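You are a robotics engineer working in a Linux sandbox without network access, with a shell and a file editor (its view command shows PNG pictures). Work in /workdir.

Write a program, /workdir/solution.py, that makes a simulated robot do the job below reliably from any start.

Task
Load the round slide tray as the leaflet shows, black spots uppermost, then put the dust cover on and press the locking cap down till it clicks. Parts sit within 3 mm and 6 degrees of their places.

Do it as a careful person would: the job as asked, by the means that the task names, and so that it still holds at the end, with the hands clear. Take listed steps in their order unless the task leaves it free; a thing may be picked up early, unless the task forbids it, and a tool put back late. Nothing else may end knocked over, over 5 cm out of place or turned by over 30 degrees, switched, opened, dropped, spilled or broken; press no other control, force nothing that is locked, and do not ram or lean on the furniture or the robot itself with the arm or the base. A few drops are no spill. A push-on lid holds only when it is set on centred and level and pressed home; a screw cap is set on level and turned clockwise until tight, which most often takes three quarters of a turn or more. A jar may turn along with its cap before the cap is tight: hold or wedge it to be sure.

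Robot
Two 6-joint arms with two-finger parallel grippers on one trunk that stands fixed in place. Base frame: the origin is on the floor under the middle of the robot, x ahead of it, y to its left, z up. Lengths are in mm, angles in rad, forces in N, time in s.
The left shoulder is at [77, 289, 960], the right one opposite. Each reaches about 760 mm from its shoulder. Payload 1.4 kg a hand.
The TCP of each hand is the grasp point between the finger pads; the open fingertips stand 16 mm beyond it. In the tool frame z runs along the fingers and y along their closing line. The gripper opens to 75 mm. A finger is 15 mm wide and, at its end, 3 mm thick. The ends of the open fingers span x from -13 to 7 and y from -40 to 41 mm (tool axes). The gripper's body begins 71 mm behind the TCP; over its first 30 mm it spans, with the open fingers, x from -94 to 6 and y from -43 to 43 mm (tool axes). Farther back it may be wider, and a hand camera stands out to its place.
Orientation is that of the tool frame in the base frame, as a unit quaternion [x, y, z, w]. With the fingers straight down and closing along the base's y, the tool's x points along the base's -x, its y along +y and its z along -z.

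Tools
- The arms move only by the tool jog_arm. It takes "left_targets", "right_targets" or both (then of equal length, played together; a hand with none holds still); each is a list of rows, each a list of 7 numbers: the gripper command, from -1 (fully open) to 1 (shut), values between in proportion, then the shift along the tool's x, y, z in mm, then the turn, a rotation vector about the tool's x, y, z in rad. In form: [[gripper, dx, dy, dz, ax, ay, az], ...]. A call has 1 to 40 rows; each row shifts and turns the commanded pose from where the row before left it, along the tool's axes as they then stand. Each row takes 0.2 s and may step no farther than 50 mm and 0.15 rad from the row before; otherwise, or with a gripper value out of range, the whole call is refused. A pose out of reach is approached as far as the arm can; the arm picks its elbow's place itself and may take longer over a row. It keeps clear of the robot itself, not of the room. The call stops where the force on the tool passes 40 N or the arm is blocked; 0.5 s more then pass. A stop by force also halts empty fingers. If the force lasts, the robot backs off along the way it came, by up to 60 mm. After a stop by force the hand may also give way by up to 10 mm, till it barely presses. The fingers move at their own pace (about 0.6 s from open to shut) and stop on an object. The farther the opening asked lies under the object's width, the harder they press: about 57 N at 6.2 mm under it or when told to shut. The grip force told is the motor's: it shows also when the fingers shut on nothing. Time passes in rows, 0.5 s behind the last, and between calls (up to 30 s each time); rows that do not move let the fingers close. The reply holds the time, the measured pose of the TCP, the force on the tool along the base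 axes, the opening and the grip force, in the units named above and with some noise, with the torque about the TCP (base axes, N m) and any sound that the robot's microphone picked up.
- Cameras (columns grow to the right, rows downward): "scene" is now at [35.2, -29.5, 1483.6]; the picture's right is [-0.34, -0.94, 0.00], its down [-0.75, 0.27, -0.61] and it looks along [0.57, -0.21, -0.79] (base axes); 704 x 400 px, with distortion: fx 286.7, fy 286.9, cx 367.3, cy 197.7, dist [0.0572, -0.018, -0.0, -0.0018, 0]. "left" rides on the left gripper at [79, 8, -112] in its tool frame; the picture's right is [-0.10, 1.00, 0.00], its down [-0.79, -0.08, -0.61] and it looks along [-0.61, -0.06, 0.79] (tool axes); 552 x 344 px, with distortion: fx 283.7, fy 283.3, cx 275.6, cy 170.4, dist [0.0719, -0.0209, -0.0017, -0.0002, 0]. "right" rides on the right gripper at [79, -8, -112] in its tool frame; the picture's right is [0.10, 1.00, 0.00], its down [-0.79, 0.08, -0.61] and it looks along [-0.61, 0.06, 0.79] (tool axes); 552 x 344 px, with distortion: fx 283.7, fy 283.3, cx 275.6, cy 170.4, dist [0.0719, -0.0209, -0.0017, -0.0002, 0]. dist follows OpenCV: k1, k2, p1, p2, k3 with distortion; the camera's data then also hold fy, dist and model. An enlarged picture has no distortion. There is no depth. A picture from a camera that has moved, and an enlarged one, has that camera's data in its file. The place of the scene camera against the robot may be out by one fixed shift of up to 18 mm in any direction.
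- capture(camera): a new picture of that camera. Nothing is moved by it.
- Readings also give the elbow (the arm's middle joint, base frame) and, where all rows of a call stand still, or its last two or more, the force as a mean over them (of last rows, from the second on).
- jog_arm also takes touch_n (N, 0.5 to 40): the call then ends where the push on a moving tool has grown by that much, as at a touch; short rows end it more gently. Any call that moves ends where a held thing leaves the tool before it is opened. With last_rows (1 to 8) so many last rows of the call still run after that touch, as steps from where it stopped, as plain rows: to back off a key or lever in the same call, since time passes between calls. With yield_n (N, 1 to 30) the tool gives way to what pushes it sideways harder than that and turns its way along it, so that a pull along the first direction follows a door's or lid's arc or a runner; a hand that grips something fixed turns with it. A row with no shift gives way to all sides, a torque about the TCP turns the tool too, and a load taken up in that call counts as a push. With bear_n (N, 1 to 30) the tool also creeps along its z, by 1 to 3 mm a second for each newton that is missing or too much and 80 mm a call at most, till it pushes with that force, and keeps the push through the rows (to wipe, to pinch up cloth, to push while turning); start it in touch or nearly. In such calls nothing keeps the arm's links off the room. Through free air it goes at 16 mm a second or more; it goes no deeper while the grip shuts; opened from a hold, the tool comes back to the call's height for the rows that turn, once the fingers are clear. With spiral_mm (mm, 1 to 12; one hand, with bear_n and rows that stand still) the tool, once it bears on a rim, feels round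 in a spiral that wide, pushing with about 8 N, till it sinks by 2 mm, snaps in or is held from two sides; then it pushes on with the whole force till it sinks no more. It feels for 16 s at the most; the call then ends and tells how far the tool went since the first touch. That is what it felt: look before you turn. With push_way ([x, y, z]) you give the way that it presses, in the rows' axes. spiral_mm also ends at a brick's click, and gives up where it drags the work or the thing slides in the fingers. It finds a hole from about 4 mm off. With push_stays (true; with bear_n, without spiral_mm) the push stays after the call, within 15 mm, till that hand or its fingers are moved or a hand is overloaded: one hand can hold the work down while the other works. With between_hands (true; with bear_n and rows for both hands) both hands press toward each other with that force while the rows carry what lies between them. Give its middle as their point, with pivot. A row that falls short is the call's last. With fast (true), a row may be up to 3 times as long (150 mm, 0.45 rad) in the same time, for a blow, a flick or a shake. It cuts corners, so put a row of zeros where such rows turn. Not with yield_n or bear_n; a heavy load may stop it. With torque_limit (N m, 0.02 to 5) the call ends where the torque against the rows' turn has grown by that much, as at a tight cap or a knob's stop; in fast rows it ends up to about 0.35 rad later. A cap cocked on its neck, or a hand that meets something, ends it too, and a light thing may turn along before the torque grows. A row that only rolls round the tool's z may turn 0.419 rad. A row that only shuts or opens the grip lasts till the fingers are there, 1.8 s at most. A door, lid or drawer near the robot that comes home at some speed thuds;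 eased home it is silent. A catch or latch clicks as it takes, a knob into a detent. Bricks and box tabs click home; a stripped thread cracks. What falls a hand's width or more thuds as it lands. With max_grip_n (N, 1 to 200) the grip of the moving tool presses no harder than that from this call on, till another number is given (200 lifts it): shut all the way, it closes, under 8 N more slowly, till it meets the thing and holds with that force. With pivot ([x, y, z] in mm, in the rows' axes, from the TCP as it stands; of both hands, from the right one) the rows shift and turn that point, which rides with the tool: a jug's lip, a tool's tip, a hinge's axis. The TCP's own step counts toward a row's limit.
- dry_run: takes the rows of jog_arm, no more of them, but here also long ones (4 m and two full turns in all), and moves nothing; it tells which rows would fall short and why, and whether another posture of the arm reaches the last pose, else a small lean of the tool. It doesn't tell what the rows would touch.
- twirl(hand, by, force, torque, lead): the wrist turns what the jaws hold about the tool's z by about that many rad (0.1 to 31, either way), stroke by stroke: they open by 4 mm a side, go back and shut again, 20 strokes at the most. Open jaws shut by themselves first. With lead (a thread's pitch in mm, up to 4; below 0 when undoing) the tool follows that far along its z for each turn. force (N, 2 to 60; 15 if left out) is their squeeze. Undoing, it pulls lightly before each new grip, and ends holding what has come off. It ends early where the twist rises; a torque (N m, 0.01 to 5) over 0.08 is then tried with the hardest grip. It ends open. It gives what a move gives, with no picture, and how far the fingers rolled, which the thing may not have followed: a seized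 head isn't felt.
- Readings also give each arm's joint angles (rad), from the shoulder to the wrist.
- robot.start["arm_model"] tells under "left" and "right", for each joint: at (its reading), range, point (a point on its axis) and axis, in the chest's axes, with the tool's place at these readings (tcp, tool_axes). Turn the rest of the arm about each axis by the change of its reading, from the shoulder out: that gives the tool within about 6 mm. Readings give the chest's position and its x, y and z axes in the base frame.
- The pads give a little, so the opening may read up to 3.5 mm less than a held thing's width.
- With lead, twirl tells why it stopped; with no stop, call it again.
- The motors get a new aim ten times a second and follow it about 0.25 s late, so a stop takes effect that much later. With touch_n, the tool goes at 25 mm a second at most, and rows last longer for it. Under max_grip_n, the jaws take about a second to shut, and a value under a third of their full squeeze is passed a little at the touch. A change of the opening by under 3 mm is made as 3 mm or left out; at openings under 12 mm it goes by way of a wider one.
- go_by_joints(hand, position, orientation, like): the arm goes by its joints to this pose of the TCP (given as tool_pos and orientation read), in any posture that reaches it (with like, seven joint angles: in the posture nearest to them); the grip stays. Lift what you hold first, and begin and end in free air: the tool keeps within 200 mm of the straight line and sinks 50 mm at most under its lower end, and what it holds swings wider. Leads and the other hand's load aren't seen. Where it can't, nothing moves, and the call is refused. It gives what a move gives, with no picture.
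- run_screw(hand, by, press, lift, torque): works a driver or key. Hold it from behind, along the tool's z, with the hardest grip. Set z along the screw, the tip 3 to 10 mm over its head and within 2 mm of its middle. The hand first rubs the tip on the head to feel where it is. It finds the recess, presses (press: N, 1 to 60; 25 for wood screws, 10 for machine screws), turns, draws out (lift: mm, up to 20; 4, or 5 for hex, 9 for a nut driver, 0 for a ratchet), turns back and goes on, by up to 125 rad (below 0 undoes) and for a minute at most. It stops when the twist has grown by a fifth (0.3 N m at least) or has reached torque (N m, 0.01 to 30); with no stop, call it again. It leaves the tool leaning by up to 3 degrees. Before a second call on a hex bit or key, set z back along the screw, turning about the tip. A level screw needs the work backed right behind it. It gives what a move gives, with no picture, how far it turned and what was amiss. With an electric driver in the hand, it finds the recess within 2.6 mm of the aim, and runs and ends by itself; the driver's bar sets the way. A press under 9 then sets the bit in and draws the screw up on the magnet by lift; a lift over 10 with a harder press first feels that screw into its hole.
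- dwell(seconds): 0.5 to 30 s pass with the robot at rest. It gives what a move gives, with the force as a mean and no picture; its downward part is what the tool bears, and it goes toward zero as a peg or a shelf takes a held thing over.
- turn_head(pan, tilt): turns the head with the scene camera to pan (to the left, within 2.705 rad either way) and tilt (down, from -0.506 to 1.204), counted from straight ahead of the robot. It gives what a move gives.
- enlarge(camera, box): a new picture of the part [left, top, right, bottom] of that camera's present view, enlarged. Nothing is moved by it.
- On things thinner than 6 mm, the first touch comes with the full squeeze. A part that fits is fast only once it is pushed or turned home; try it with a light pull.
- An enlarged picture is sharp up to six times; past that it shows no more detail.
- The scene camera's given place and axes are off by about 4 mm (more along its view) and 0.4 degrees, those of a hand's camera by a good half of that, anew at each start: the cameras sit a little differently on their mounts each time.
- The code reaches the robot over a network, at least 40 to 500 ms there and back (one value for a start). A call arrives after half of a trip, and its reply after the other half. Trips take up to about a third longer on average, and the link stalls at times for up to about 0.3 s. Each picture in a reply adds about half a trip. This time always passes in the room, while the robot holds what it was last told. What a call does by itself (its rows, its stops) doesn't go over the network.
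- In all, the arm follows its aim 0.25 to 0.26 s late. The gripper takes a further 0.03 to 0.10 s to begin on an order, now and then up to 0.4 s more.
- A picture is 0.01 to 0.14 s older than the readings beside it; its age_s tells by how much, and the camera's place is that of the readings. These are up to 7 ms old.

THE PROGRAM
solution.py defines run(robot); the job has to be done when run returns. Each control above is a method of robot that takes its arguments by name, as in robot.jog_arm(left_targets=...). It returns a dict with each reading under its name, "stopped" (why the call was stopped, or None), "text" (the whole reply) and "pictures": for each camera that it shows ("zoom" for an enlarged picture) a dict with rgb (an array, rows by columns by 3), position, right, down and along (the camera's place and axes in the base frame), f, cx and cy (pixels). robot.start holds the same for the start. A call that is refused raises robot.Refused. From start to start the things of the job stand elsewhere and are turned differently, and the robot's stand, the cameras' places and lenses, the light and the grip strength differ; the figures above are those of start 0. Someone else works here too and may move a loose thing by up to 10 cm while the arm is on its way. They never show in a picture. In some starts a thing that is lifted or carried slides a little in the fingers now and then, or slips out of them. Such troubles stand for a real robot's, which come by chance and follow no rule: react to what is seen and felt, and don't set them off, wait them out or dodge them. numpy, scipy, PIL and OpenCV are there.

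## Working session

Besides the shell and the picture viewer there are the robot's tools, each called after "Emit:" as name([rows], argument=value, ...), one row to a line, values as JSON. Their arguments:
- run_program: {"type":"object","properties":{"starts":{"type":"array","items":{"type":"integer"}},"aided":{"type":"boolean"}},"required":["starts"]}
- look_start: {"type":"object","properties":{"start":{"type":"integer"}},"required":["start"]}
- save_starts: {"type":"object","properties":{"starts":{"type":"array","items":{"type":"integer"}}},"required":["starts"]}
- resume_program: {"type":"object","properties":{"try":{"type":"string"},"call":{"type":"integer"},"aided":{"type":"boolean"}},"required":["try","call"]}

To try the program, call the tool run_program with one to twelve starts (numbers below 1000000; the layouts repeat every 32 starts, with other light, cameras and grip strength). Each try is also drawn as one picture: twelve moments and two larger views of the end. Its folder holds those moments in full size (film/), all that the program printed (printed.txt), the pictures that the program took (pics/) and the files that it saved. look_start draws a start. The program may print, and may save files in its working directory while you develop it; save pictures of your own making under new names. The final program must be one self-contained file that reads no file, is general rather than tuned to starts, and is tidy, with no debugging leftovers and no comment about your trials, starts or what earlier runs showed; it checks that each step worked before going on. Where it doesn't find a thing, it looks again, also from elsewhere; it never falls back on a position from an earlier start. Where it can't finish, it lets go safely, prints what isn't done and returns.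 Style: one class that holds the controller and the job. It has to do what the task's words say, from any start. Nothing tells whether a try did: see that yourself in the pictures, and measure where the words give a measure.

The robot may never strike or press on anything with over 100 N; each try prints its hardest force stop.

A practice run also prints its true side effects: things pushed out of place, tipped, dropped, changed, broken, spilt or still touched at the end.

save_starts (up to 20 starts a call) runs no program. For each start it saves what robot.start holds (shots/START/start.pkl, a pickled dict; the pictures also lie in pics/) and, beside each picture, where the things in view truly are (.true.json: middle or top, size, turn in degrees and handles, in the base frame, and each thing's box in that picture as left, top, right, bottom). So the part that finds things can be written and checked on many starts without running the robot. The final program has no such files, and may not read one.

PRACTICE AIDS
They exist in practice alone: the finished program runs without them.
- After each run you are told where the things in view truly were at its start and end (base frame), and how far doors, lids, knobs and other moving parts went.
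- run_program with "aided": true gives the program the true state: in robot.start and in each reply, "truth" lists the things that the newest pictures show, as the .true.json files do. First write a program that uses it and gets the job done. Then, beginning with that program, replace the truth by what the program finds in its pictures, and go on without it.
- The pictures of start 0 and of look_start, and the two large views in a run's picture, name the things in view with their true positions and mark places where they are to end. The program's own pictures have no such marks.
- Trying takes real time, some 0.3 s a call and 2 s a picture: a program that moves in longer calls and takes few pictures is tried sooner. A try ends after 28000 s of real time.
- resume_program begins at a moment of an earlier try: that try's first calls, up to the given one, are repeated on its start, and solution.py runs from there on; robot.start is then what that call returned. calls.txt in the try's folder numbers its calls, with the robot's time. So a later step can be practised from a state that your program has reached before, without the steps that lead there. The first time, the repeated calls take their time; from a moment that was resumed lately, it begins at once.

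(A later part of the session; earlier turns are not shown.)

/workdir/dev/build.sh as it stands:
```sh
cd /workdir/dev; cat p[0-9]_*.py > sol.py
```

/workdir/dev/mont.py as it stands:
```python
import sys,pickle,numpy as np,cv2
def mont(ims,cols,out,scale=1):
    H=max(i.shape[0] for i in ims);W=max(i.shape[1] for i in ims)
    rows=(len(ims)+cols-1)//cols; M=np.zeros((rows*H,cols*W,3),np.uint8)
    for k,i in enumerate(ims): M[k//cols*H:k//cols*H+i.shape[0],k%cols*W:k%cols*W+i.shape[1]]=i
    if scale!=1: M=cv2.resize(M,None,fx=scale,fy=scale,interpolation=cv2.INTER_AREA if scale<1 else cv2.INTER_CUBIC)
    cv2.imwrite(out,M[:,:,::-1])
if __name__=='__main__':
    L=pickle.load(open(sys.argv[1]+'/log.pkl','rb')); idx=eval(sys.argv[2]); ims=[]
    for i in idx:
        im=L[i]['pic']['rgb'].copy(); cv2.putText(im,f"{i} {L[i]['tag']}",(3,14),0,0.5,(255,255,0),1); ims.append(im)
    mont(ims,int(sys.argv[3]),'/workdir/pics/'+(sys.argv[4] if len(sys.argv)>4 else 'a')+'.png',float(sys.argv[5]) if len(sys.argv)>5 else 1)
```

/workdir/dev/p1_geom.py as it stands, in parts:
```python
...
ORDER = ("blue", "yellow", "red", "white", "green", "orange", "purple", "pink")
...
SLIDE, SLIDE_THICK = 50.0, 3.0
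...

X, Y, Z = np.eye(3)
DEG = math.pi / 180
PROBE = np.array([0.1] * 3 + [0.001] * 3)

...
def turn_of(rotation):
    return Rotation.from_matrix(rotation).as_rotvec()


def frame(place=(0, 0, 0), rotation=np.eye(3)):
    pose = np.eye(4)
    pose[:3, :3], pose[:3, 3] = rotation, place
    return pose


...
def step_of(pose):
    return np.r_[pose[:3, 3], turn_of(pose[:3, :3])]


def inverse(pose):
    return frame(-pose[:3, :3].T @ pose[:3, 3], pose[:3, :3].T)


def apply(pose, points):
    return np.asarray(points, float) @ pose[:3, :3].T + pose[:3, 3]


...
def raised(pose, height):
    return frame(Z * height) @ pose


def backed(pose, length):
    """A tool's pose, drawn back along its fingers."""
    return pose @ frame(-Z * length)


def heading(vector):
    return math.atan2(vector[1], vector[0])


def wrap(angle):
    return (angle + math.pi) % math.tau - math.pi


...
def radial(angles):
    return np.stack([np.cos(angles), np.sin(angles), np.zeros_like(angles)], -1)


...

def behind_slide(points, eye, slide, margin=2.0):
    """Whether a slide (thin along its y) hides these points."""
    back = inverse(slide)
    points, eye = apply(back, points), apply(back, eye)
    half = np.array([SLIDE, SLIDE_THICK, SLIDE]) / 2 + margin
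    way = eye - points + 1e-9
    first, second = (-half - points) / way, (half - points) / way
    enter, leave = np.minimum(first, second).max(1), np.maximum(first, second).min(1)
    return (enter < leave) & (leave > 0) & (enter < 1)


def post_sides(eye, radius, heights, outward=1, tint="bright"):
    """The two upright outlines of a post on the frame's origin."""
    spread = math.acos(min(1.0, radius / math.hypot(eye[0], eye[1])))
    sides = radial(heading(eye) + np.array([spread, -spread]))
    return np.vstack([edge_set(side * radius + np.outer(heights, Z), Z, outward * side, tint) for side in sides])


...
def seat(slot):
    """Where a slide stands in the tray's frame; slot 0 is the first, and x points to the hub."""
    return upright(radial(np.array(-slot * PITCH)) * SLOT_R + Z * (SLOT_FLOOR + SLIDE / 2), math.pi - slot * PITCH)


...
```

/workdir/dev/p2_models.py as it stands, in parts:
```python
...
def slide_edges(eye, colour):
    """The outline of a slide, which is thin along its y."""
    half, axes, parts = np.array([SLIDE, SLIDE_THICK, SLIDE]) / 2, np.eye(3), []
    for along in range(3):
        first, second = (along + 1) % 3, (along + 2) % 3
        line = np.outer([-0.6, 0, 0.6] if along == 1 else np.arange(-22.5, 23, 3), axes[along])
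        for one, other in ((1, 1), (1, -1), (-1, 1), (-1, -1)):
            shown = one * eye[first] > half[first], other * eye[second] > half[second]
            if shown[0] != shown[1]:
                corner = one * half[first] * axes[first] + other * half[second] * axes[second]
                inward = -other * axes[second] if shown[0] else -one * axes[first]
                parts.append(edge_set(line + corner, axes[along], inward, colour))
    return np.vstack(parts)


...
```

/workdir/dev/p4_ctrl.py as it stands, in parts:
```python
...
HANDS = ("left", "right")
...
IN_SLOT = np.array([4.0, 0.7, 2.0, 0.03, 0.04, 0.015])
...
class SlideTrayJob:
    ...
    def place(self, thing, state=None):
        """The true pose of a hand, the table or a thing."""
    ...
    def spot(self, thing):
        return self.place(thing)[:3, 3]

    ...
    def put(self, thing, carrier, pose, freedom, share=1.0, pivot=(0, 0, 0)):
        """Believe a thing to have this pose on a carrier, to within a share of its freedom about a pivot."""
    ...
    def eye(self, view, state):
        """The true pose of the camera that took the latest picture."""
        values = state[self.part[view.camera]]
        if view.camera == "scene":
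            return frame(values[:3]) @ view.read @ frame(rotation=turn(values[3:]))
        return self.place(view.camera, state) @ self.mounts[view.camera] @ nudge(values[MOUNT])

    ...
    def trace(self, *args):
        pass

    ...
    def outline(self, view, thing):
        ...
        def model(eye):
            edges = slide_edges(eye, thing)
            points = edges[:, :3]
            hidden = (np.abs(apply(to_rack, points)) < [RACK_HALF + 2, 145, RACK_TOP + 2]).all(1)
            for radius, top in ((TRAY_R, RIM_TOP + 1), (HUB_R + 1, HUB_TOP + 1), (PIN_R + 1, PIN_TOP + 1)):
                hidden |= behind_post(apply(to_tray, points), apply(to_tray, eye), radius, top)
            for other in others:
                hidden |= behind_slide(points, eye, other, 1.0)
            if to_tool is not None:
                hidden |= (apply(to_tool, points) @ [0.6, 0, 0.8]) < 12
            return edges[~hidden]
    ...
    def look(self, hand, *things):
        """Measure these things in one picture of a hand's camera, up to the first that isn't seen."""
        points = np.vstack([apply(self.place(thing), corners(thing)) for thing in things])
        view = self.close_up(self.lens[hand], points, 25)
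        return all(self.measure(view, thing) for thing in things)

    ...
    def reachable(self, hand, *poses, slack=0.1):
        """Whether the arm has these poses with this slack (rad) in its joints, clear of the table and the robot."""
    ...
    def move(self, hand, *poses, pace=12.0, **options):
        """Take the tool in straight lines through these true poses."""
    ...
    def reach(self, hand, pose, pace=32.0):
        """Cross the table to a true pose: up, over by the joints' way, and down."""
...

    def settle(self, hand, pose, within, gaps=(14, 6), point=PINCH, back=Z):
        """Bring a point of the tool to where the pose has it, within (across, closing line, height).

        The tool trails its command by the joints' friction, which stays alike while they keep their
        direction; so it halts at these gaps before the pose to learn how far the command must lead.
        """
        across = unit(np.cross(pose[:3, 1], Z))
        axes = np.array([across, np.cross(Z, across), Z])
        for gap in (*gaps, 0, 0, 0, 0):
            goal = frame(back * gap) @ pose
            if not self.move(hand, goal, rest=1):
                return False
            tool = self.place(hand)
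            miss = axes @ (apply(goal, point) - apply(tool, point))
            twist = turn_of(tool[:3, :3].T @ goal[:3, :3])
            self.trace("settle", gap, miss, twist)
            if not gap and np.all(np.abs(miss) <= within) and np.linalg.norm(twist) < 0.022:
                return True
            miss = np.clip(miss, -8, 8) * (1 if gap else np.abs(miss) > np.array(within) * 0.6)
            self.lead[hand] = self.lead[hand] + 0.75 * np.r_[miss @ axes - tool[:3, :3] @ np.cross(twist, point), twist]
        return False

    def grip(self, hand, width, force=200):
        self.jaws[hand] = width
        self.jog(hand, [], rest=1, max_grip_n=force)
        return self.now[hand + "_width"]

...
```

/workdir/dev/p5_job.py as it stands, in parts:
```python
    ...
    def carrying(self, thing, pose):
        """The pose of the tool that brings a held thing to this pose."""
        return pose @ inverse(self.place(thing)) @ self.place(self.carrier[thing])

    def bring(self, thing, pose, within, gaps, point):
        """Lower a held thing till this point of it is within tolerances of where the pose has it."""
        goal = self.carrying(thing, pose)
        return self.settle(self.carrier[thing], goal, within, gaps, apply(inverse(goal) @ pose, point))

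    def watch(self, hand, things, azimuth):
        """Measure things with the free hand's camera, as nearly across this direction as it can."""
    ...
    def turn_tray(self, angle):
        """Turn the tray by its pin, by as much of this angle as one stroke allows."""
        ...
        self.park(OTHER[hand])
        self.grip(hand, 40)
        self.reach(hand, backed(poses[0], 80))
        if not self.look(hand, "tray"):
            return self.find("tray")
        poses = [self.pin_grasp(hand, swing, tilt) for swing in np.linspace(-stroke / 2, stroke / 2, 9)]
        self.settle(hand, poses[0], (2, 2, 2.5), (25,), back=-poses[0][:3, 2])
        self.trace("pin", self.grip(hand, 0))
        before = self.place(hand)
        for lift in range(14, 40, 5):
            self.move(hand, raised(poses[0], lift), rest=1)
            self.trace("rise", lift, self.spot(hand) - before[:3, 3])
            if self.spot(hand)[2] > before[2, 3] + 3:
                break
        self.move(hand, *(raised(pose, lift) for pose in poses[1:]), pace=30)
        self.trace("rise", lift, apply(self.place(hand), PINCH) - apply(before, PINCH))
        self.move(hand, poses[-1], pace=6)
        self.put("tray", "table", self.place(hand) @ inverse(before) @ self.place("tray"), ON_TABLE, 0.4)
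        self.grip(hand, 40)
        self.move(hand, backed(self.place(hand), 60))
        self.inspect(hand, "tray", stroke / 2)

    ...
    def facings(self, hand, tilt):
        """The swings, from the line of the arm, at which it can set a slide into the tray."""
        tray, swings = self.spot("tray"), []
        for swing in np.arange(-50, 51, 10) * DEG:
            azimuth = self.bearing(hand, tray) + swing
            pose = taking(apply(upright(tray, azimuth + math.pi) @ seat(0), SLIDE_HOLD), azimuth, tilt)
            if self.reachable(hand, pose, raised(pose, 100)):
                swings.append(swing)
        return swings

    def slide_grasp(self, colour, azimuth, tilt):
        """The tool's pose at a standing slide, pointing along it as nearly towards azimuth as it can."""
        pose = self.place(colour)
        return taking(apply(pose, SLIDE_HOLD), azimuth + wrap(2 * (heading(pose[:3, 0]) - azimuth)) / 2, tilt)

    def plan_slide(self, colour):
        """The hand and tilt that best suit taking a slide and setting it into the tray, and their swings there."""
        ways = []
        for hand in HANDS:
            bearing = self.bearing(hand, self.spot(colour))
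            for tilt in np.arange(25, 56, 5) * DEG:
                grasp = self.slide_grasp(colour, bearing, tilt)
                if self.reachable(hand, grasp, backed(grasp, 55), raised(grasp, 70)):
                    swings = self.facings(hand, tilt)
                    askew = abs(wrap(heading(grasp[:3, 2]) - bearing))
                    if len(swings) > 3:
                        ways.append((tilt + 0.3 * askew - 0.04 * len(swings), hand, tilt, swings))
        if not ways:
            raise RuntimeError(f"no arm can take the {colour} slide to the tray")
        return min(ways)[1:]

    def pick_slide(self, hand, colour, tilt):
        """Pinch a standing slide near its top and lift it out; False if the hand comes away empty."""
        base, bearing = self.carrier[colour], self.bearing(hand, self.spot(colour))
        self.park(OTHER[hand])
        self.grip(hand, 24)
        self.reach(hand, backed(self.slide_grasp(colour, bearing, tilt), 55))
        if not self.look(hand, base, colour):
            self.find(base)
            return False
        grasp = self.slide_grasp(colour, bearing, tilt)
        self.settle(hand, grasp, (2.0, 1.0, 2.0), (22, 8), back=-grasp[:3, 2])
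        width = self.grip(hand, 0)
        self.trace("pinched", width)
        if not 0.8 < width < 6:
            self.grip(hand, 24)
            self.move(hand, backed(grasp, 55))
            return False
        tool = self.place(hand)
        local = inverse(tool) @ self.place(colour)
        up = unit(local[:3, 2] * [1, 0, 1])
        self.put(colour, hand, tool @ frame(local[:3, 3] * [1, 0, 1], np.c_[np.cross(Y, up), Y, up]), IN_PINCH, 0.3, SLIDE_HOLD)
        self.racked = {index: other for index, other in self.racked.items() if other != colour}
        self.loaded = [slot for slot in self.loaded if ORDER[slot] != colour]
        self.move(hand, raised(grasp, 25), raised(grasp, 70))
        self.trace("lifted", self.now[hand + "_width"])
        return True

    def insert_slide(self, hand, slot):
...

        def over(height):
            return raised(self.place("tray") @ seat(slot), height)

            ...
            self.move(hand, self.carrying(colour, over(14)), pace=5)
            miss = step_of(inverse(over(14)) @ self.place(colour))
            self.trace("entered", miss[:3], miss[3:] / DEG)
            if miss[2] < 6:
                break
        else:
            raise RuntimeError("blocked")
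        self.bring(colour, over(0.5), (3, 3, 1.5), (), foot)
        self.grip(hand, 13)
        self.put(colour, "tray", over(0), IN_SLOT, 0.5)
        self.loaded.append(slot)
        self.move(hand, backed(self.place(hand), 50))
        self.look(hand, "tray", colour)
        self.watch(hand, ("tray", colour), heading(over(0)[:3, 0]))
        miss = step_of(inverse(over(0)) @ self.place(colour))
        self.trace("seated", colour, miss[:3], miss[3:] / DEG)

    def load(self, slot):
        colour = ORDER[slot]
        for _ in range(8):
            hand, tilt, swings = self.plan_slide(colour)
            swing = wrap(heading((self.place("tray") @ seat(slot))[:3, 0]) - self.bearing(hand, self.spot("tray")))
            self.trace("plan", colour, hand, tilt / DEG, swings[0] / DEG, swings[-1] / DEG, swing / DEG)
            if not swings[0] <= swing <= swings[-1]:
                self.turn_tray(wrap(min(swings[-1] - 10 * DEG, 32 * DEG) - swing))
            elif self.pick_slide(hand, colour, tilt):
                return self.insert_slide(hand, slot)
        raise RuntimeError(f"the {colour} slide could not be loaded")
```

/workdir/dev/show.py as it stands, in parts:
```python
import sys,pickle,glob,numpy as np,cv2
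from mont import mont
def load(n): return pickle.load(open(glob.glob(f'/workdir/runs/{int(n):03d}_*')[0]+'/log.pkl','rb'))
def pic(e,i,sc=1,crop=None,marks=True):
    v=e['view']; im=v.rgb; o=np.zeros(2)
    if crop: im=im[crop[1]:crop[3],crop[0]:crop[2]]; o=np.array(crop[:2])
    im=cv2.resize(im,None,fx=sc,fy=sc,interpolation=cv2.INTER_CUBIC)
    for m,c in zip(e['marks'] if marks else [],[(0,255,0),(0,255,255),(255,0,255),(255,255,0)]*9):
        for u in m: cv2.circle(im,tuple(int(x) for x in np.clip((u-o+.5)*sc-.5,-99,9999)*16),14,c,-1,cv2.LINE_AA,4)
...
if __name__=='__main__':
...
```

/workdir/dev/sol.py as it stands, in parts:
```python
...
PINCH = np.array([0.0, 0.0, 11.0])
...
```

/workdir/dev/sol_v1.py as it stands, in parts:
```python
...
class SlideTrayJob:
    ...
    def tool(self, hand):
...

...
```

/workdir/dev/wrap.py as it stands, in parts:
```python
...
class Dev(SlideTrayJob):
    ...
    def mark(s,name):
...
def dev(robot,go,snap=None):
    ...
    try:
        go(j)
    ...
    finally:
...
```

```bash
cd /workdir; cat runs/018_start5/trace.txt
```

```text
[28] t=54.9 MARK slot0
[28] t=54.9 plan blue left 30.0 -30.0 40.0 84.53
[28] t=54.9 turn right -54.53 15.0
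#0 right tray n=271 share=0.88 [-0.7 -1.2 -0.2] [ 0.  -0.1  0.1]
    settle 25 [-1.   1.6 -2.5] [-0.4  0.3 -0. ]
    settle 0 [ 0.1  1.3 -1.4] [-0.2  0.2 -0. ]
[34] t=66.0 pin 11.4
[35] t=67.2 rise 14 [-3.5 -1.6  2. ]
[36] t=68.2 rise 19 [-5.  -2.1  2.9]
[37] t=69.3 rise 24 [-7.8 -3.   4.5]
[38] t=71.9 rise 24 [-9.6  0.4  2.9]
#1 right tray n=306 share=0.91 [-2.2 -2.8  0.1] [-0.1 -0.   0.7]
[43] t=79.4 plan blue left 25.0 -30.0 30.0 32.02
[43] t=79.4 turn right -12.02 15.0
#2 right tray n=273 share=0.90 [-1.1  0.8  0. ] [ 0.1 -0.  -0.2]
    settle 25 [-1.6 -0.5 -2.4] [-0.4  0.2  0. ]
    settle 0 [-0.1  0.  -0.9] [ 0.2  0.2 -0.1]
[49] t=88.2 pin 11.4
[50] t=89.4 rise 14 [-4.5 -1.6  2.4]
[51] t=90.4 rise 19 [-6.7 -2.8  3.9]
[52] t=93.1 rise 19 [-9.3  1.4  3.7]
#3 right tray n=297 share=0.87 [ 0.1 -2.1 -0.1] [0.1 0.  0.1]
[57] t=100.2 plan blue left 25.0 -40.0 40.0 21.49
#4 left rack n=183 share=0.97 [ 1.4  0.9 -1.3] [ 0.3 -0.  -0. ]
#4 left blue n=38 share=0.97 [-0.3 -0.3 -0.2] [-0.1  0.1 -0.1]
    settle 22 [ 0.3  1.1 -2.8] [0.4 0.1 0.1]
    settle 8 [0.8 1.3 0.6] [ 0.  0. -0.]
    settle 0 [-0.1  0.7  0.5] [ 0.  -0.   0.1]
[65] t=116.6 pinched 2.0
[66] t=119.1 lifted 2.0
#5 left tray n=285 share=0.93 [-0.9  0.4  1.3] [ 0.  -0.   0.2]
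#5 left blue n=34 share=0.79 [-0.3  0.3 -0.5] [ 0.  -0.8 -0.1]
    settle 12 [-2.2  1.1 -2.3] [-0.1  0.3  0. ]
    settle 0 [ 0.3  0.8 -0.6] [ 0.1 -0.1 -0.1]
#6 right tray n=261 share=0.90 [ 0.8 -0.8  0.1] [ 0.1 -0.1  0.2]
#6 right blue n=54 share=0.92 [ 0.2  0.3 -0.8] [ 0.3  0.2 -0. ]
#7 left tray n=225 share=0.96 [0.3 0.4 0.3] [-0.  0.  0.]
#7 left blue n=31 share=0.72 [ 0.1  0.1 -0.1] [ 0.1 -0.9 -0. ]
    settle 5 [-0.3  0.5  0.2] [-0.  -0.  -0.1]
    settle 0 [-0.1  0.  -1.2] [-0.  -0.  -0.1]
[76] t=135.5 entered [0.3 0.  1.9] [ 0.  -0.1 -0.1]
    settle 0 [-0.5 -0.3 -2.4] [-0.   0.1 -0.1]
    settle 0 [ 0.4 -0.1 -0.2] [-0.   0.1 -0.1]
#8 left tray n=197 share=0.97 [-0.3  1.6  1.3] [ 0.   0.1 -0.1]
#8 left blue n=33 share=1.00 [-1.2  0.2 -0.7] [-0.2  0.4 -0.1]
#9 right tray n=278 share=0.93 [-0.2 -0.2  0.1] [ 0.   0.1 -0. ]
#9 right blue n=31 share=0.94 [ 1.3 -0.4 -1.3] [0.4 0.4 0.1]
[82] t=140.8 seated blue [ 0.1 -0.1 -1.6] [ 0.   0.3 -0. ]
[82] t=140.8 MARK slot1
[82] t=140.8 plan yellow left 25.0 -40.0 40.0 -8.39
#10 left rack n=189 share=0.93 [-0.2  0.7 -2.3] [ 0.3  0.  -0.2]
#10 left yellow n=39 share=1.00 [-0.  -0.  -0.1] [ 0.4 -0.  -0.2]
    settle 22 [ 0.7 -0.1 -2.4] [ 0.2 -0.   0.2]
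    settle 8 [ 1.   0.8 -0.5] [ 0.  -0.2  0.1]
    settle 0 [-0.7  0.  -0.5] [0.1 0.2 0. ]
[90] t=157.5 pinched 2.0
[91] t=159.9 lifted 2.0
#11 left tray n=265 share=0.93 [-0.6  0.8  0.9] [ 0.1  0.1 -0.1]
#11 left yellow n=28 share=0.64 [-0.2  0.  -0.1] [ 0.1 -0.2 -0. ]
    settle 12 [-1.8 -0.4 -4.2] [ 0.4  0.3 -0. ]
    settle 0 [ 0.1  0.2 -0.3] [ 0.1 -0.   0.1]
#12 right tray n=208 share=0.85 [ 0.6 -0.4 -0.3] [ 0.  -0.1  0.1]
#12 right yellow n=57 share=0.98 [-0.1  0.1 -0.2] [ 0.2 -0.2 -0. ]
#13 left tray n=189 share=0.95 [-0.2 -0.6  0.1] [ 0.2  0.  -0.1]
#13 left yellow n=32 share=0.73 [-0.1  0.1 -0. ] [ 0.1 -0.9  0.2]
    settle 5 [0.7 0.5 1.4] [ 0.1 -0.4 -0.3]
    settle 0 [-0.9 -0.  -0.5] [-0.1  0.2 -0.2]
[101] t=175.8 entered [ 0.3 -0.8  1. ] [-0.  -0.1 -0. ]
    settle 0 [-0.3  0.4 -1.1] [-0.  -0.   0.1]
#14 left tray n=163 share=0.96 [-0.2 -0.2  1.1] [ 0.2  0.1 -0.1]
#14 left yellow n=29 share=0.97 [-1.3  0.3 -0.6] [-0.2  0.2 -0.1]
#15 right tray n=236 share=0.87 [-0.1  0.   0.1] [-0.  0. -0.]
#15 right yellow n=34 share=1.00 [ 1.4 -0.2 -0.9] [0.1 0.4 0.1]
[106] t=180.1 seated yellow [ 0.1  0.1 -1.4] [-0.1  0.4 -0. ]
[106] t=180.1 MARK slot2
[106] t=180.1 plan red left 25.0 -40.0 40.0 -38.42
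#16 left rack n=107 share=0.97 [-0.3  0.7 -0.7] [0.1 0.1 0.4]
#16 left red n=36 share=0.92 [-0.1 -0.1 -0.1] [-0.3  0.2 -0.2]
    settle 22 [-0.9  2.2 -2.6] [ 0.3  0.1 -0.1]
    settle 8 [-0.6 -0.7  0.5] [0.  0.1 0.1]
    settle 0 [0.5 0.3 0.5] [0.  0.1 0.1]
[114] t=195.2 pinched 2.0
[115] t=197.7 lifted 2.0
#17 left tray n=228 share=0.90 [ 0.3  2.8 -0. ] [ 0.1 -0.  -0.3]
#17 left red n=31 share=0.72 [-0.8 -0.1 -0.3] [ 0.1 -0.7 -0.2]
    settle 12 [ 0.5 -2.  -0.9] [ 0.4 -0.4  0.1]
    settle 0 [-0.2 -2.5 -2.6] [ 0.3  0.1 -0.1]
#18 right tray n=199 share=0.88 [ 0.5 -0.8  0.3] [-0.1 -0.1 -0. ]
#18 right red n=57 share=0.97 [ 0.7  0.2 -0.3] [ 0.2  0.2 -0.1]
#19 left tray n=183 share=0.93 [-0.3 -1.1  0. ] [ 0.1  0.  -0. ]
#19 left red n=34 share=0.79 [-0.1 -0.5 -0.5] [-0.1 -1.2 -0.4]
    settle 5 [-0.9 -0.9 -0.3] [ 0.2  0.1 -0.1]
    settle 0 [-0.9 -0.1 -0.9] [ 0.   0.3 -0.1]
[125] t=214.2 entered [ 1.2  1.  10.9] [ 0.2 -0.3  0. ]
    settle 12 [0.8 1.1 5.9] [-0.3 -0.3  0.2]
    settle 0 [-2.9 -1.6 -4.9] [ 0.3  0.4 -0. ]
#20 right tray n=200 share=0.89 [0.1 0.  0.1] [-0.  -0.1  0. ]
#20 right red n=56 share=0.97 [-1.1  0.3  0.5] [ 0.1 -0.  -0. ]
#21 left tray n=186 share=0.94 [0.4 0.4 0.2] [ 0.1  0.  -0.1]
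#21 left red n=34 share=0.79 [ 0.1 -0.5 -0.5] [-0.1 -1.5 -0.4]
    settle 5 [-1.3 -1.6 -4.5] [ 0.3  0.4 -0.1]
    settle 0 [-0.4  0.2 -1.6] [ 0.1  0.1 -0. ]
[132] t=221.5 entered [ 1.1  0.9 10.9] [ 0.2 -0.1  0.1]
    settle 12 [0.2 1.1 5.2] [-0.2 -0.3  0.1]
    settle 0 [ 0.4  0.7 -1. ] [ 0.  -0.2  0.1]
#22 right tray n=198 share=0.88 [0.2 0.1 0.2] [-0.  -0.1 -0. ]
#22 right red n=56 share=0.97 [-0.1  0.2 -0.4] [ 0.2 -0.   0.1]
#23 left tray n=160 share=0.91 [-0.1  0.3  0.1] [ 0.1  0.1 -0.1]
#23 left red n=27 share=0.63 [ 0.1  0.1 -0. ] [ 0.1 -0.4  0. ]
    settle 5 [-0.8 -1.2 -5.6] [0.3 0.1 0.2]
    settle 0 [-0.7 -0.1 -0.6] [-0.1  0.1 -0.2]
[139] t=228.7 entered [ 4.8  2.9 12.9] [ 0.6 -1.1 -0.3]
Traceback (most recent call last):
  File "/workdir/dev/wrap.py", line 59, in dev
    go(j)
    ~~^^^
  File "solution.py", line 4, in go
    for slot in range(4): j.load(slot)
                          ~~~~~~^^^^^^
  File "/workdir/dev/wrap.py", line 47, in load
    s.mark(f'slot{slot}'); return super().load(slot)
                                  ~~~~~~~~~~~~^^^^^^
  File "/workdir/dev/sol.py", line 1225, in load
    return self.insert_slide(hand, slot)
           ~~~~~~~~~~~~~~~~~^^^^^^^^^^^^
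  File "/workdir/dev/sol.py", line 1205, in insert_slide
    raise RuntimeError("blocked")
RuntimeError: blocked
left off [ 0.   0.1 -0.   0.9  0.2 -6.1] gain% [-0.4  0.7 -0.3 -0.3 -0.3 -0.1] foot [18.2 -3.1  0.9] mount [-0.   1.   0.8] [ 0.1 -0.  -0.1]
right off [ 0.5  0.2 -0.3 -0.6  3.1 -1.8] gain% [ 0.4 -0.  -0.1  0.4  0.3  0.1] foot [10.9  4.  -1.1] mount [ 1.8 -1.  -1. ] [-0.1 -0.  -0.1]
scene [-5.  -3.5  4.1] table [-0.]
cpu 7.57020795 clock 228.7 calls 139 pics 24
```

```bash
cd /workdir/dev; cat > t20.py <<'E'
from show import *
import copy,sys
L=load(sys.argv[1])
def g(i,crop,sc,marks=True,gam=0.7):
    e=dict(L[i]); v=copy.copy(e['view']); v.rgb=(255*(v.rgb/255.)**gam).astype(np.uint8); e['view']=v
    return pic(e,i,sc,crop,marks)
mont([g(*a) for a in eval(sys.argv[2])],int(sys.argv[3]),'/workdir/pics/a.png')
E
python3 t20.py 18 "[(7,(200,20,360,190),3.4),(19,(200,20,360,190),3.4),(21,(200,20,360,190),3.4),(18,None,1),(20,None,1),(15,None,1)]" 3
```

```text
(no output)
```

View /workdir/pics/a.png

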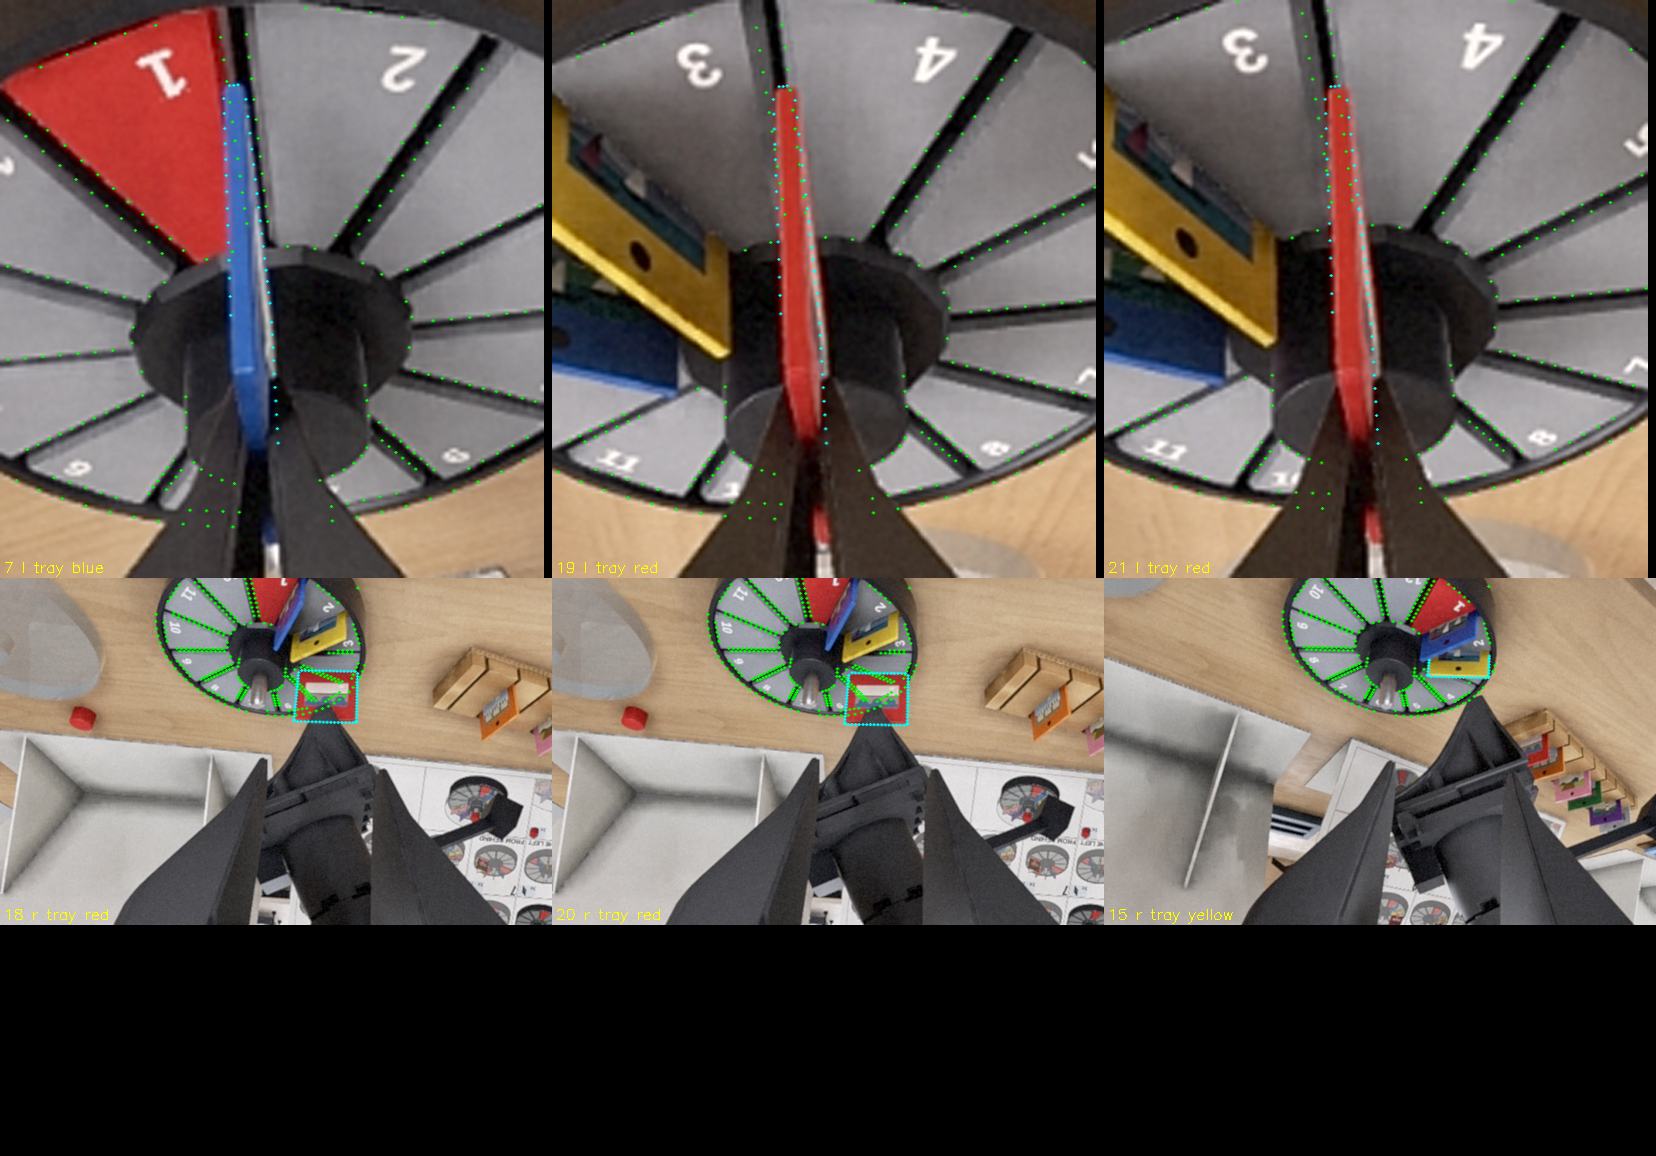

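```bash
cd /workdir/dev; python3 - <<'E'
s=open('p1_geom.py').read()
a=s.index("def behind_slide("); b=s.index("def post_sides(")
s=s[:a]+'''def behind_box(points, eye, half):
    """Whether a box of these half sizes about the frame's origin hides these points."""
    way = eye - points + 1e-9
    first, second = (-half - points) / way, (half - points) / way
    enter, leave = np.minimum(first, second).max(1), np.maximum(first, second).min(1)
    return (enter < leave) & (leave > 0) & (enter < 1)


def behind_slide(points, eye, slide, margin=2.0):
    back = inverse(slide)
    return behind_box(apply(back, points), apply(back, eye), SLIDE_HALF + margin)


'''+s[b:]
s=s.replace('''X, Y, Z = np.eye(3)
''','''X, Y, Z = np.eye(3)
SLIDE_HALF, FILM_HALF = np.array([SLIDE, SLIDE_THICK, SLIDE]) / 2, np.array([18, 2.4, 13])
''')
open('p1_geom.py','w').write(s)
s=open('p2_models.py').read()
s=s.replace('''    """The outline of a slide, which is thin along its y."""
    half, axes, parts = np.array([SLIDE, SLIDE_THICK, SLIDE]) / 2, np.eye(3), []''','''    """The outline of a slide, which is thin along its y, less what lies close behind its film."""
    half, axes, parts = SLIDE_HALF, np.eye(3), []''')
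s=s.replace('''axes[along], inward, colour))
    return np.vstack(parts)''','''axes[along], inward, colour))
    edges = np.vstack(parts)
    return edges[~behind_box(edges[:, :3], eye, FILM_HALF)]''')
open('p2_models.py','w').write(s)
s=open('p4_ctrl.py').read()
s=s.replace("@ [0.6, 0, 0.8]) < 12","@ [0.85, 0, 0.53]) < 15")
open('p4_ctrl.py','w').write(s)
s=open('p5_job.py').read()
a=s.index("        before = self.place(hand)\n        for lift"); b=s.index("        self.put(\"tray\", \"table\", self.place(hand) @ inverse(before)")
s=s[:a]+'''        before, lead = self.place(hand), self.lead[hand]
        self.lead[hand] = lead + np.r_[7 * radial(np.array(self.bearing(hand, before[:3, 3]))) + 15 * Z, 0, 0, 0]
        self.settle(hand, raised(poses[0], 5), (4, 4, 2.5), (), twist=0.1)
        self.move(hand, *(raised(pose, 5) for pose in poses[1:]), pace=30)
        self.trace("rise", apply(self.place(hand), PINCH) - apply(before, PINCH))
        self.lead[hand] = lead
        self.move(hand, poses[-1], pace=6)
        self.trace("rise", apply(self.place(hand), PINCH) - apply(before, PINCH))
'''+s[b:]
a=s.index("    def plan_slide("); b=s.index("    def pick_slide(")
s=s[:a]+'''    def plan_slide(self, slot):
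        """The hand and tilt that best suit a slot's slide, and by how much the tray must first be turned."""
        colour, ways = ORDER[slot], []
        for hand in HANDS:
            bearing = self.bearing(hand, self.spot(colour))
            swing = wrap(heading((self.place("tray") @ seat(slot))[:3, 0]) - self.bearing(hand, self.spot("tray")))
            for tilt in np.arange(25, 56, 5) * DEG:
                grasp = self.slide_grasp(colour, bearing, tilt)
                if self.reachable(hand, grasp, backed(grasp, 55), raised(grasp, 70)):
                    swings = self.facings(hand, tilt)
                    if len(swings) > 3:
                        angle = 0.0 if swings[0] - 0.07 < swing < swings[-1] + 0.07 else wrap(swings[-1] - 0.17 - swing)
                        askew = abs(wrap(heading(grasp[:3, 2]) - bearing))
                        ways.append((tilt + 0.3 * askew - 0.04 * len(swings) + 0.15 * bool(angle), hand, tilt, angle))
        if not ways:
            raise RuntimeError(f"no arm can take the {colour} slide to the tray")
        return min(ways)[1:]

'''+s[b:]
s=s.replace("np.arange(-50, 51, 10) * DEG:\n            azimuth","np.arange(-40, 41, 10) * DEG:\n            azimuth")
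a=s.index("            hand, tilt, swings = self.plan_slide"); b=s.index("            elif self.pick_slide")
s=s[:a]+'''            hand, tilt, angle = self.plan_slide(slot)
            self.trace("plan", colour, hand, tilt / DEG, angle / DEG)
            if angle:
                self.turn_tray(angle)
'''+s[b:]
a=s.index("        def over(height)"); b=s.index("        self.grip(hand, 13)")
s=s[:a]+'''        def over(height, inward=-0.4, aside=0.0):
            return self.place("tray") @ seat(slot) @ frame([inward, aside, height])

        def enters():
            self.move(hand, self.carrying(colour, over(14)), pace=5)
            for _ in range(3):
                miss = apply(inverse(over(14)) @ self.place(colour), foot) - foot
                self.trace("entered", miss)
                if miss[2] < 5.5:
                    return True
                x, y = -4.5 * np.sign(miss[0]), -3.5 * np.sign(miss[1])
                wiggle = ((x, 0), (x, y), (0, y), (-x / 2, 0), (0, -y / 2), (0, 0))
                self.move(hand, *(self.carrying(colour, over(14, *way)) for way in wiggle), pace=3)
            return False

        self.reach(hand, self.carrying(colour, over(100)))
        if not self.look(hand, "tray", colour):
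            raise RuntimeError("lost at the tray")
        for _ in range(3):
            self.bring(colour, over(40), (9, 9, 9), (12,), foot)
            self.watch(hand, ("tray", colour), heading(over(0)[:3, 0]))
            self.look(hand, "tray", colour)
            self.bring(colour, over(29), (1.0, 0.7, 2.5), (5,), foot)
            if enters():
                break
            self.move(hand, self.carrying(colour, over(60)))
        else:
            raise RuntimeError("blocked")
        self.bring(colour, over(-0.5), (3, 3, 1.5), (), foot)
'''+s[b:]
s=s.replace('self.put(colour, "tray", over(0), IN_SLOT, 0.5)','self.put(colour, "tray", over(0, 0), IN_SLOT, 0.5)').replace("miss = step_of(inverse(over(0)) @ self.place(colour))","miss = step_of(inverse(over(0, 0)) @ self.place(colour))")
open('p5_job.py','w').write(s)
s=open('p4_ctrl.py').read()
s=s.replace("point=PINCH, back=Z):","point=PINCH, back=Z, twist=0.022):")
s=s.replace('''            twist = turn_of(tool[:3, :3].T @ goal[:3, :3])
            self.trace("settle", gap, miss, twist)
            if not gap and np.all(np.abs(miss) <= within) and np.linalg.norm(twist) < 0.022:''','''            lean = turn_of(tool[:3, :3].T @ goal[:3, :3])
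            self.trace("settle", gap, miss, lean)
            if not gap and np.all(np.abs(miss) <= within) and np.linalg.norm(lean) < twist:''').replace("np.cross(twist, point), twist]","np.cross(lean, point), lean]")
open('p4_ctrl.py','w').write(s)
E
sh build.sh
cat > /workdir/solution.py <<'E'
import sys; sys.path.insert(0,'/workdir/dev')
from wrap import *
def go(j):
    for slot in range(8): j.load(slot)
    j.mark('cover')
def run(robot): dev(robot,go,'/workdir/runs/014_start5/snap_28_slot0.pkl')
E
```

```text
(no output)
```

Emit:
resume_program(try="runs/014_start5", call=28)

```text
start 5: the program ran to its end; ended at 485 s after 259 calls; force stops 0; side effects: none; picture: runs/019_start5/film.png
truly, at the start (base frame, mm): round slide tray middle [493.0, -115.0, 784.0], turned -48.0 degrees; blue slide middle [516.0, 155.0, 771.0], turned -103.0 degrees; yellow slide middle [541.0, 260.0, 771.0], turned -103.0 degrees; red slide middle [499.0, 85.0, 771.0], turned -103.0 degrees; white slide middle [558.0, 330.0, 771.0], turned -103.0 degrees; green slide middle [533.0, 225.0, 771.0], turned -103.0 degrees; orange slide middle [508.0, 120.0, 771.0], turned -103.0 degrees; purple slide middle [550.0, 295.0, 771.0], turned -103.0 degrees; pink slide middle [525.0, 190.0, 771.0], turned -103.0 degrees; dust cover middle [495.0, -363.0, 757.0], turned 97.0 degrees; locking cap middle [633.0, -343.0, 750.0], turned -44.0 degrees; black divider middle [444.0, 630.0, 756.0], turned -90.0 degrees; front cover middle [535.0, 630.0, 756.0], turned -90.0 degrees; yellow ticket pad middle [448.0, 800.0, 758.0], turned -90.0 degrees; ribbed board middle [535.0, 715.0, 747.0], turned -90.0 degrees; slide sorter middle [529.0, 207.0, 751.0],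 turned -103.0 degrees
truly, at the end (base frame, mm): round slide tray middle [486.0, -122.0, 784.0], turned 63.0 degrees; blue slide middle [537.0, -147.0, 771.0], turned 63.0 degrees; yellow slide middle [517.0, -170.0, 771.0], turned 33.0 degrees; red slide middle [489.0, -179.0, 771.0], turned 3.0 degrees; white slide middle [460.0, -172.0, 771.0], turned -27.0 degrees; green slide middle [438.0, -153.0, 771.0], turned -57.0 degrees; orange slide middle [429.0, -125.0, 771.0], turned -87.0 degrees; purple slide middle [435.0, -96.0, 771.0], turned -117.0 degrees; pink slide middle [455.0, -74.0, 771.0], turned -147.0 degrees; dust cover middle [495.0, -363.0, 757.0], turned 97.0 degrees; locking cap middle [633.0, -343.0, 750.0], turned -44.0 degrees; slide sorter middle [528.0, 206.0, 751.0], turned -103.0 degrees; slide leaflet middle [763.0, 138.0, 873.0], turned -91.0 degrees; type leaflet middle [786.0, -325.0, 873.0], turned 90.0 degrees
```

```bash
cd /workdir; grep -v settle runs/019_start5/trace.txt | grep -v "left tray\|right tray"
```

```text
[28] t=54.9 MARK slot0
[28] t=54.9 plan blue left 30.0 -54.27
[28] t=54.9 turn right -54.27 15.0
[34] t=66.0 pin 11.6
[36] t=69.9 rise [-1.8  3.8  2.5]
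[37] t=71.8 rise [-3.7  3.3 -0.1]
[41] t=77.2 plan blue left 25.0 0.0
#2 left rack n=177 share=0.96 [ 1.1  0.6 -1.5] [ 0.3  0.1 -0.1]
#2 left blue n=33 share=0.94 [-0.6 -0.2 -0.2] [ 0.1 -0.1 -0.2]
[49] t=93.2 pinched 2.0
[50] t=95.7 lifted 2.0
#3 left blue n=24 share=1.00 [1.4 0.3 1. ] [ 0.1 -1.6  0. ]
#4 right blue n=50 share=0.85 [ 0.6  0.1 -2.4] [-0.1  0.5  0.1]
#5 left blue n=24 share=1.00 [ 0.1  0.  -0.2] [ 0.1 -1.2  0. ]
[60] t=112.7 entered [ 0.7 -0.1  3.6]
#6 left blue n=31 share=1.00 [-1.7 -0.1 -0.8] [ 0.6 -0.1 -0.3]
#7 right blue n=34 share=0.94 [ 1.8 -0.4 -1.6] [0.3 0.3 0.1]
[67] t=118.9 seated blue [ 0.1 -0.3 -2. ] [ 0.5  0.2 -0.1]
[67] t=118.9 MARK slot1
[67] t=118.9 plan yellow left 25.0 0.0
#8 left rack n=189 share=0.94 [ 0.1 -0.8 -2. ] [ 0.4 -0.2 -0.2]
#8 left yellow n=34 share=0.97 [-0.2 -0.2 -0. ] [ 0.3 -0.1 -0.1]
[75] t=136.3 pinched 2.0
[76] t=138.8 lifted 2.0
#9 left yellow n=24 share=1.00 [-0.4  0.  -0.2] [ 0.1 -0.5  0. ]
#10 right yellow n=58 share=1.00 [-0.3  0.1  0.2] [ 0.2 -0.2  0. ]
#11 left yellow n=24 share=1.00 [-0.1 -0.  -0.1] [ 0.1 -0.8  0. ]
[86] t=155.1 entered [ 0.1 -0.2 -1.2]
#12 left yellow n=30 share=0.97 [-2.  -0.2 -0.8] [-0.1  0.  -0.3]
#13 right yellow n=33 share=0.97 [ 1.2 -0.2 -0.9] [0.2 0.5 0.2]
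[91] t=159.4 seated yellow [-0.6 -0.1 -1.4] [ 0.1  0.4 -0.1]
[91] t=159.4 MARK slot2
[91] t=159.4 plan red left 25.0 0.0
#14 left rack n=110 share=0.95 [-0.5  0.1 -0.5] [0.3 0.1 0.4]
#14 left red n=34 share=0.97 [-0.2 -0.3 -0.1] [-0.   0.2  0. ]
[99] t=174.3 pinched 2.0
[100] t=176.7 lifted 2.0
#15 left red n=25 share=1.00 [-0.1  0.1  0.4] [-0.  1.  0.]
#16 right red n=56 share=0.95 [ 0.5  0.2 -0.6] [ 0.2  0.2 -0. ]
#17 left red n=25 share=1.00 [-0.1 -0.1  0.1] [ 0.1 -0.7  0. ]
[112] t=194.7 entered [0.1 0.7 5.7]
[113] t=197.7 entered [0.3 0.4 1.9]
#18 left red n=28 share=0.93 [-1.9  0.1 -0.8] [-0.2  0.3 -0. ]
#19 right red n=31 share=0.91 [ 1.6 -0.2 -0.8] [ 0.2 -0.   0. ]
[119] t=202.8 seated red [-0.3 -0.  -1.5] [-0.1  0.2  0. ]
[119] t=202.8 MARK slot3
[119] t=202.8 plan white left 25.0 79.59
[119] t=202.8 turn right 79.59 15.0
[126] t=218.0 pin 11.6
[128] t=223.7 rise [-0.6 -4.5  2.6]
[129] t=225.5 rise [-2.3 -5.5  0.1]
[133] t=230.6 plan white left 25.0 0.0
#22 left rack n=132 share=0.92 [-0.4 -0.2 -2.5] [ 0.3 -0.  -0.3]
#22 left white n=35 share=1.00 [0.2 0.  0.1] [ 0.6 -0.2  0. ]
[141] t=247.2 pinched 2.0
[142] t=249.7 lifted 2.0
#23 left white n=24 share=1.00 [-0.2  0.   0. ] [ 0.1 -0.4  0. ]
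#24 right white n=58 share=0.98 [-0.8 -0.2 -0.5] [0.2 0.1 0.1]
#25 left white n=24 share=1.00 [0.1 0.  0. ] [ 0.1 -0.8  0. ]
[154] t=269.3 entered [-0.5  0.2 -0.9]
#26 left white n=31 share=1.00 [-1.  -0.  -0.6] [ 0.1  0.5 -0.2]
#27 right white n=31 share=1.00 [ 1.3 -0.3 -0.9] [0.3 0.2 0.1]
[159] t=273.4 seated white [ 0.2 -0.1 -1.4] [ 0.2  0.2 -0. ]
[159] t=273.4 MARK slot4
[159] t=273.4 plan green left 25.0 0.0
#28 left rack n=187 share=0.95 [ 0.5  0.4 -0.7] [0.3 0.  0.1]
#28 left green n=34 share=0.97 [-0.1 -0.4 -0.1] [ 0.2  0.1 -0. ]
[167] t=289.9 pinched 2.0
[168] t=292.3 lifted 2.0
#29 left green n=25 share=1.00 [-0.6  0.1  0. ] [-0.   1.4  0. ]
#30 right green n=55 share=0.93 [ 0.2  0.1 -0.7] [ 0.2 -0.1 -0. ]
#31 left green n=23 share=0.92 [-0.2 -0.   0.4] [-0.   0.8  0.1]
[179] t=308.9 entered [0.6 0.2 1.6]
#32 left green n=30 share=0.97 [-1.   0.2 -0.6] [-0.2  0.4 -0.2]
#33 right green n=27 share=0.79 [ 1.3 -0.2 -1.1] [0.2 0.3 0.1]
[184] t=313.3 seated green [ 0.2 -0.  -1.4] [-0.   0.2 -0.1]
[184] t=313.3 MARK slot5
[184] t=313.3 plan orange left 30.0 0.0
#34 left rack n=130 share=0.95 [-0.1  0.5  0.3] [0.2 0.1 0.4]
#34 left orange n=34 share=1.00 [ 0.  -0.4 -0. ] [ 0.1  0.2 -0.1]
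[192] t=328.4 pinched 2.0
[193] t=330.8 lifted 2.0
#35 left orange n=23 share=0.96 [-0.6  0.  -0. ] [0.1 0.2 0.1]
#36 right orange n=57 share=0.98 [ 0.8  0.1 -0.3] [ 0.2  0.4 -0.2]
#37 left orange n=24 share=1.00 [ 0.  -0.   0.2] [ 0.1 -0.5  0.1]
[206] t=350.9 entered [ 1.2  1.6 11. ]
[207] t=354.0 entered [ 1.9  1.7 11.3]
[208] t=357.0 entered [ 2.5  1.7 11.5]
#38 right orange n=55 share=0.95 [-0.7  0.2 -0.1] [ 0.1 -0.1 -0.1]
#39 left orange n=24 share=1.00 [-0.  -0.   0.2] [ 0.1 -0.5  0. ]
[218] t=369.6 entered [ 0.9 -1.1 -0.1]
#40 left orange n=24 share=1.00 [-1.4 -0.1 -0.6] [-0.5  0.1  0.1]
#41 right orange n=33 share=0.97 [ 1.3 -0.2 -0.8] [ 0.1  0.7 -0.1]
[223] t=373.7 seated orange [ 0.1 -0.1 -1.2] [-0.2  0.6  0.1]
[223] t=373.7 MARK slot6
[223] t=373.7 plan purple left 25.0 91.26
[223] t=373.7 turn right 91.26 15.0
[230] t=389.6 pin 11.6
[232] t=395.2 rise [ 0.6 -5.2  1.9]
[233] t=397.0 rise [-0.7 -5.4  0.1]
[237] t=402.3 plan purple left 30.0 0.0
#44 left rack n=148 share=0.93 [-0.1 -0.1 -1.2] [ 0.4 -0.  -0.1]
#44 left purple n=34 share=1.00 [ 0.1 -0.6  0.2] [-0.2  0.1 -0.1]
[245] t=418.8 pinched 2.0
[246] t=421.2 lifted 2.0
#45 left purple n=23 share=0.96 [-0.5  0.  -0.2] [0.  0.5 0.1]
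#46 right purple n=53 share=0.91 [-0.6  0.2 -0.6] [ 0.2  0.3 -0. ]
#47 left purple n=24 share=1.00 [0.2 0.  0.1] [ 0.1 -1.   0. ]
[256] t=438.9 entered [ 0.9 -0.1  2.6]
#48 left purple n=31 share=1.00 [-1.4 -0.3 -0.6] [ 0.3 -0.   0.1]
#49 right purple n=27 share=0.79 [ 1.  -0.3 -1. ] [0.3 0.1 0. ]
[262] t=444.3 seated purple [-0.3 -0.2 -1.3] [0.4 0.1 0. ]
[262] t=444.3 MARK slot7
[262] t=444.3 plan pink left 30.0 0.0
#50 left rack n=174 share=0.99 [0.2 0.5 0. ] [0.2 0.  0.1]
#50 left pink n=33 share=0.97 [-0.4 -0.2 -0.1] [ 0.3 -0.3 -0. ]
[271] t=461.7 pinched 2.0
[272] t=464.2 lifted 2.0
#51 left pink n=24 share=1.00 [0.4 0.  0.5] [ 0.1 -0.5  0. ]
#52 right pink n=55 share=0.95 [ 0.2  0.1 -0.1] [0.2 0.3 0. ]
#53 left pink n=24 share=1.00 [ 0.1 -0.   0. ] [ 0.1 -0.6  0. ]
[282] t=480.1 entered [-0.1 -0.1 -0.7]
#54 left pink n=28 share=1.00 [-1.1  0.1 -0.6] [-0.4  0.1 -0.3]
#55 right pink n=33 share=0.97 [ 1.1 -0.1 -0.9] [0.1 0.4 0.1]
[287] t=484.4 seated pink [ 0.1 -0.  -1.2] [-0.1  0.3 -0.1]
[287] t=484.4 MARK cover
left off [-0.2  0.2 -0.2  0.8  0.2 -6.1] gain% [-0.2  1.  -0.2 -0.4  0.  -0.2] foot [17.7 -3.1  1.4] mount [0.  0.6 0.8] [ 0.1 -0.1 -0.2]
right off [ 0.8  0.2 -0.2 -0.7  3.1 -1.7] gain% [ 0.1  0.2  0.1  0.3  0.2 -0.2] foot [11.9  4.1 -0.9] mount [ 2.3 -1.7 -1.7] [-0.1 -0.  -0.1]
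scene [-4.9 -3.5  3.3] table [-0.7]
cpu 17.527552742 clock 484.4 calls 287 pics 56
```

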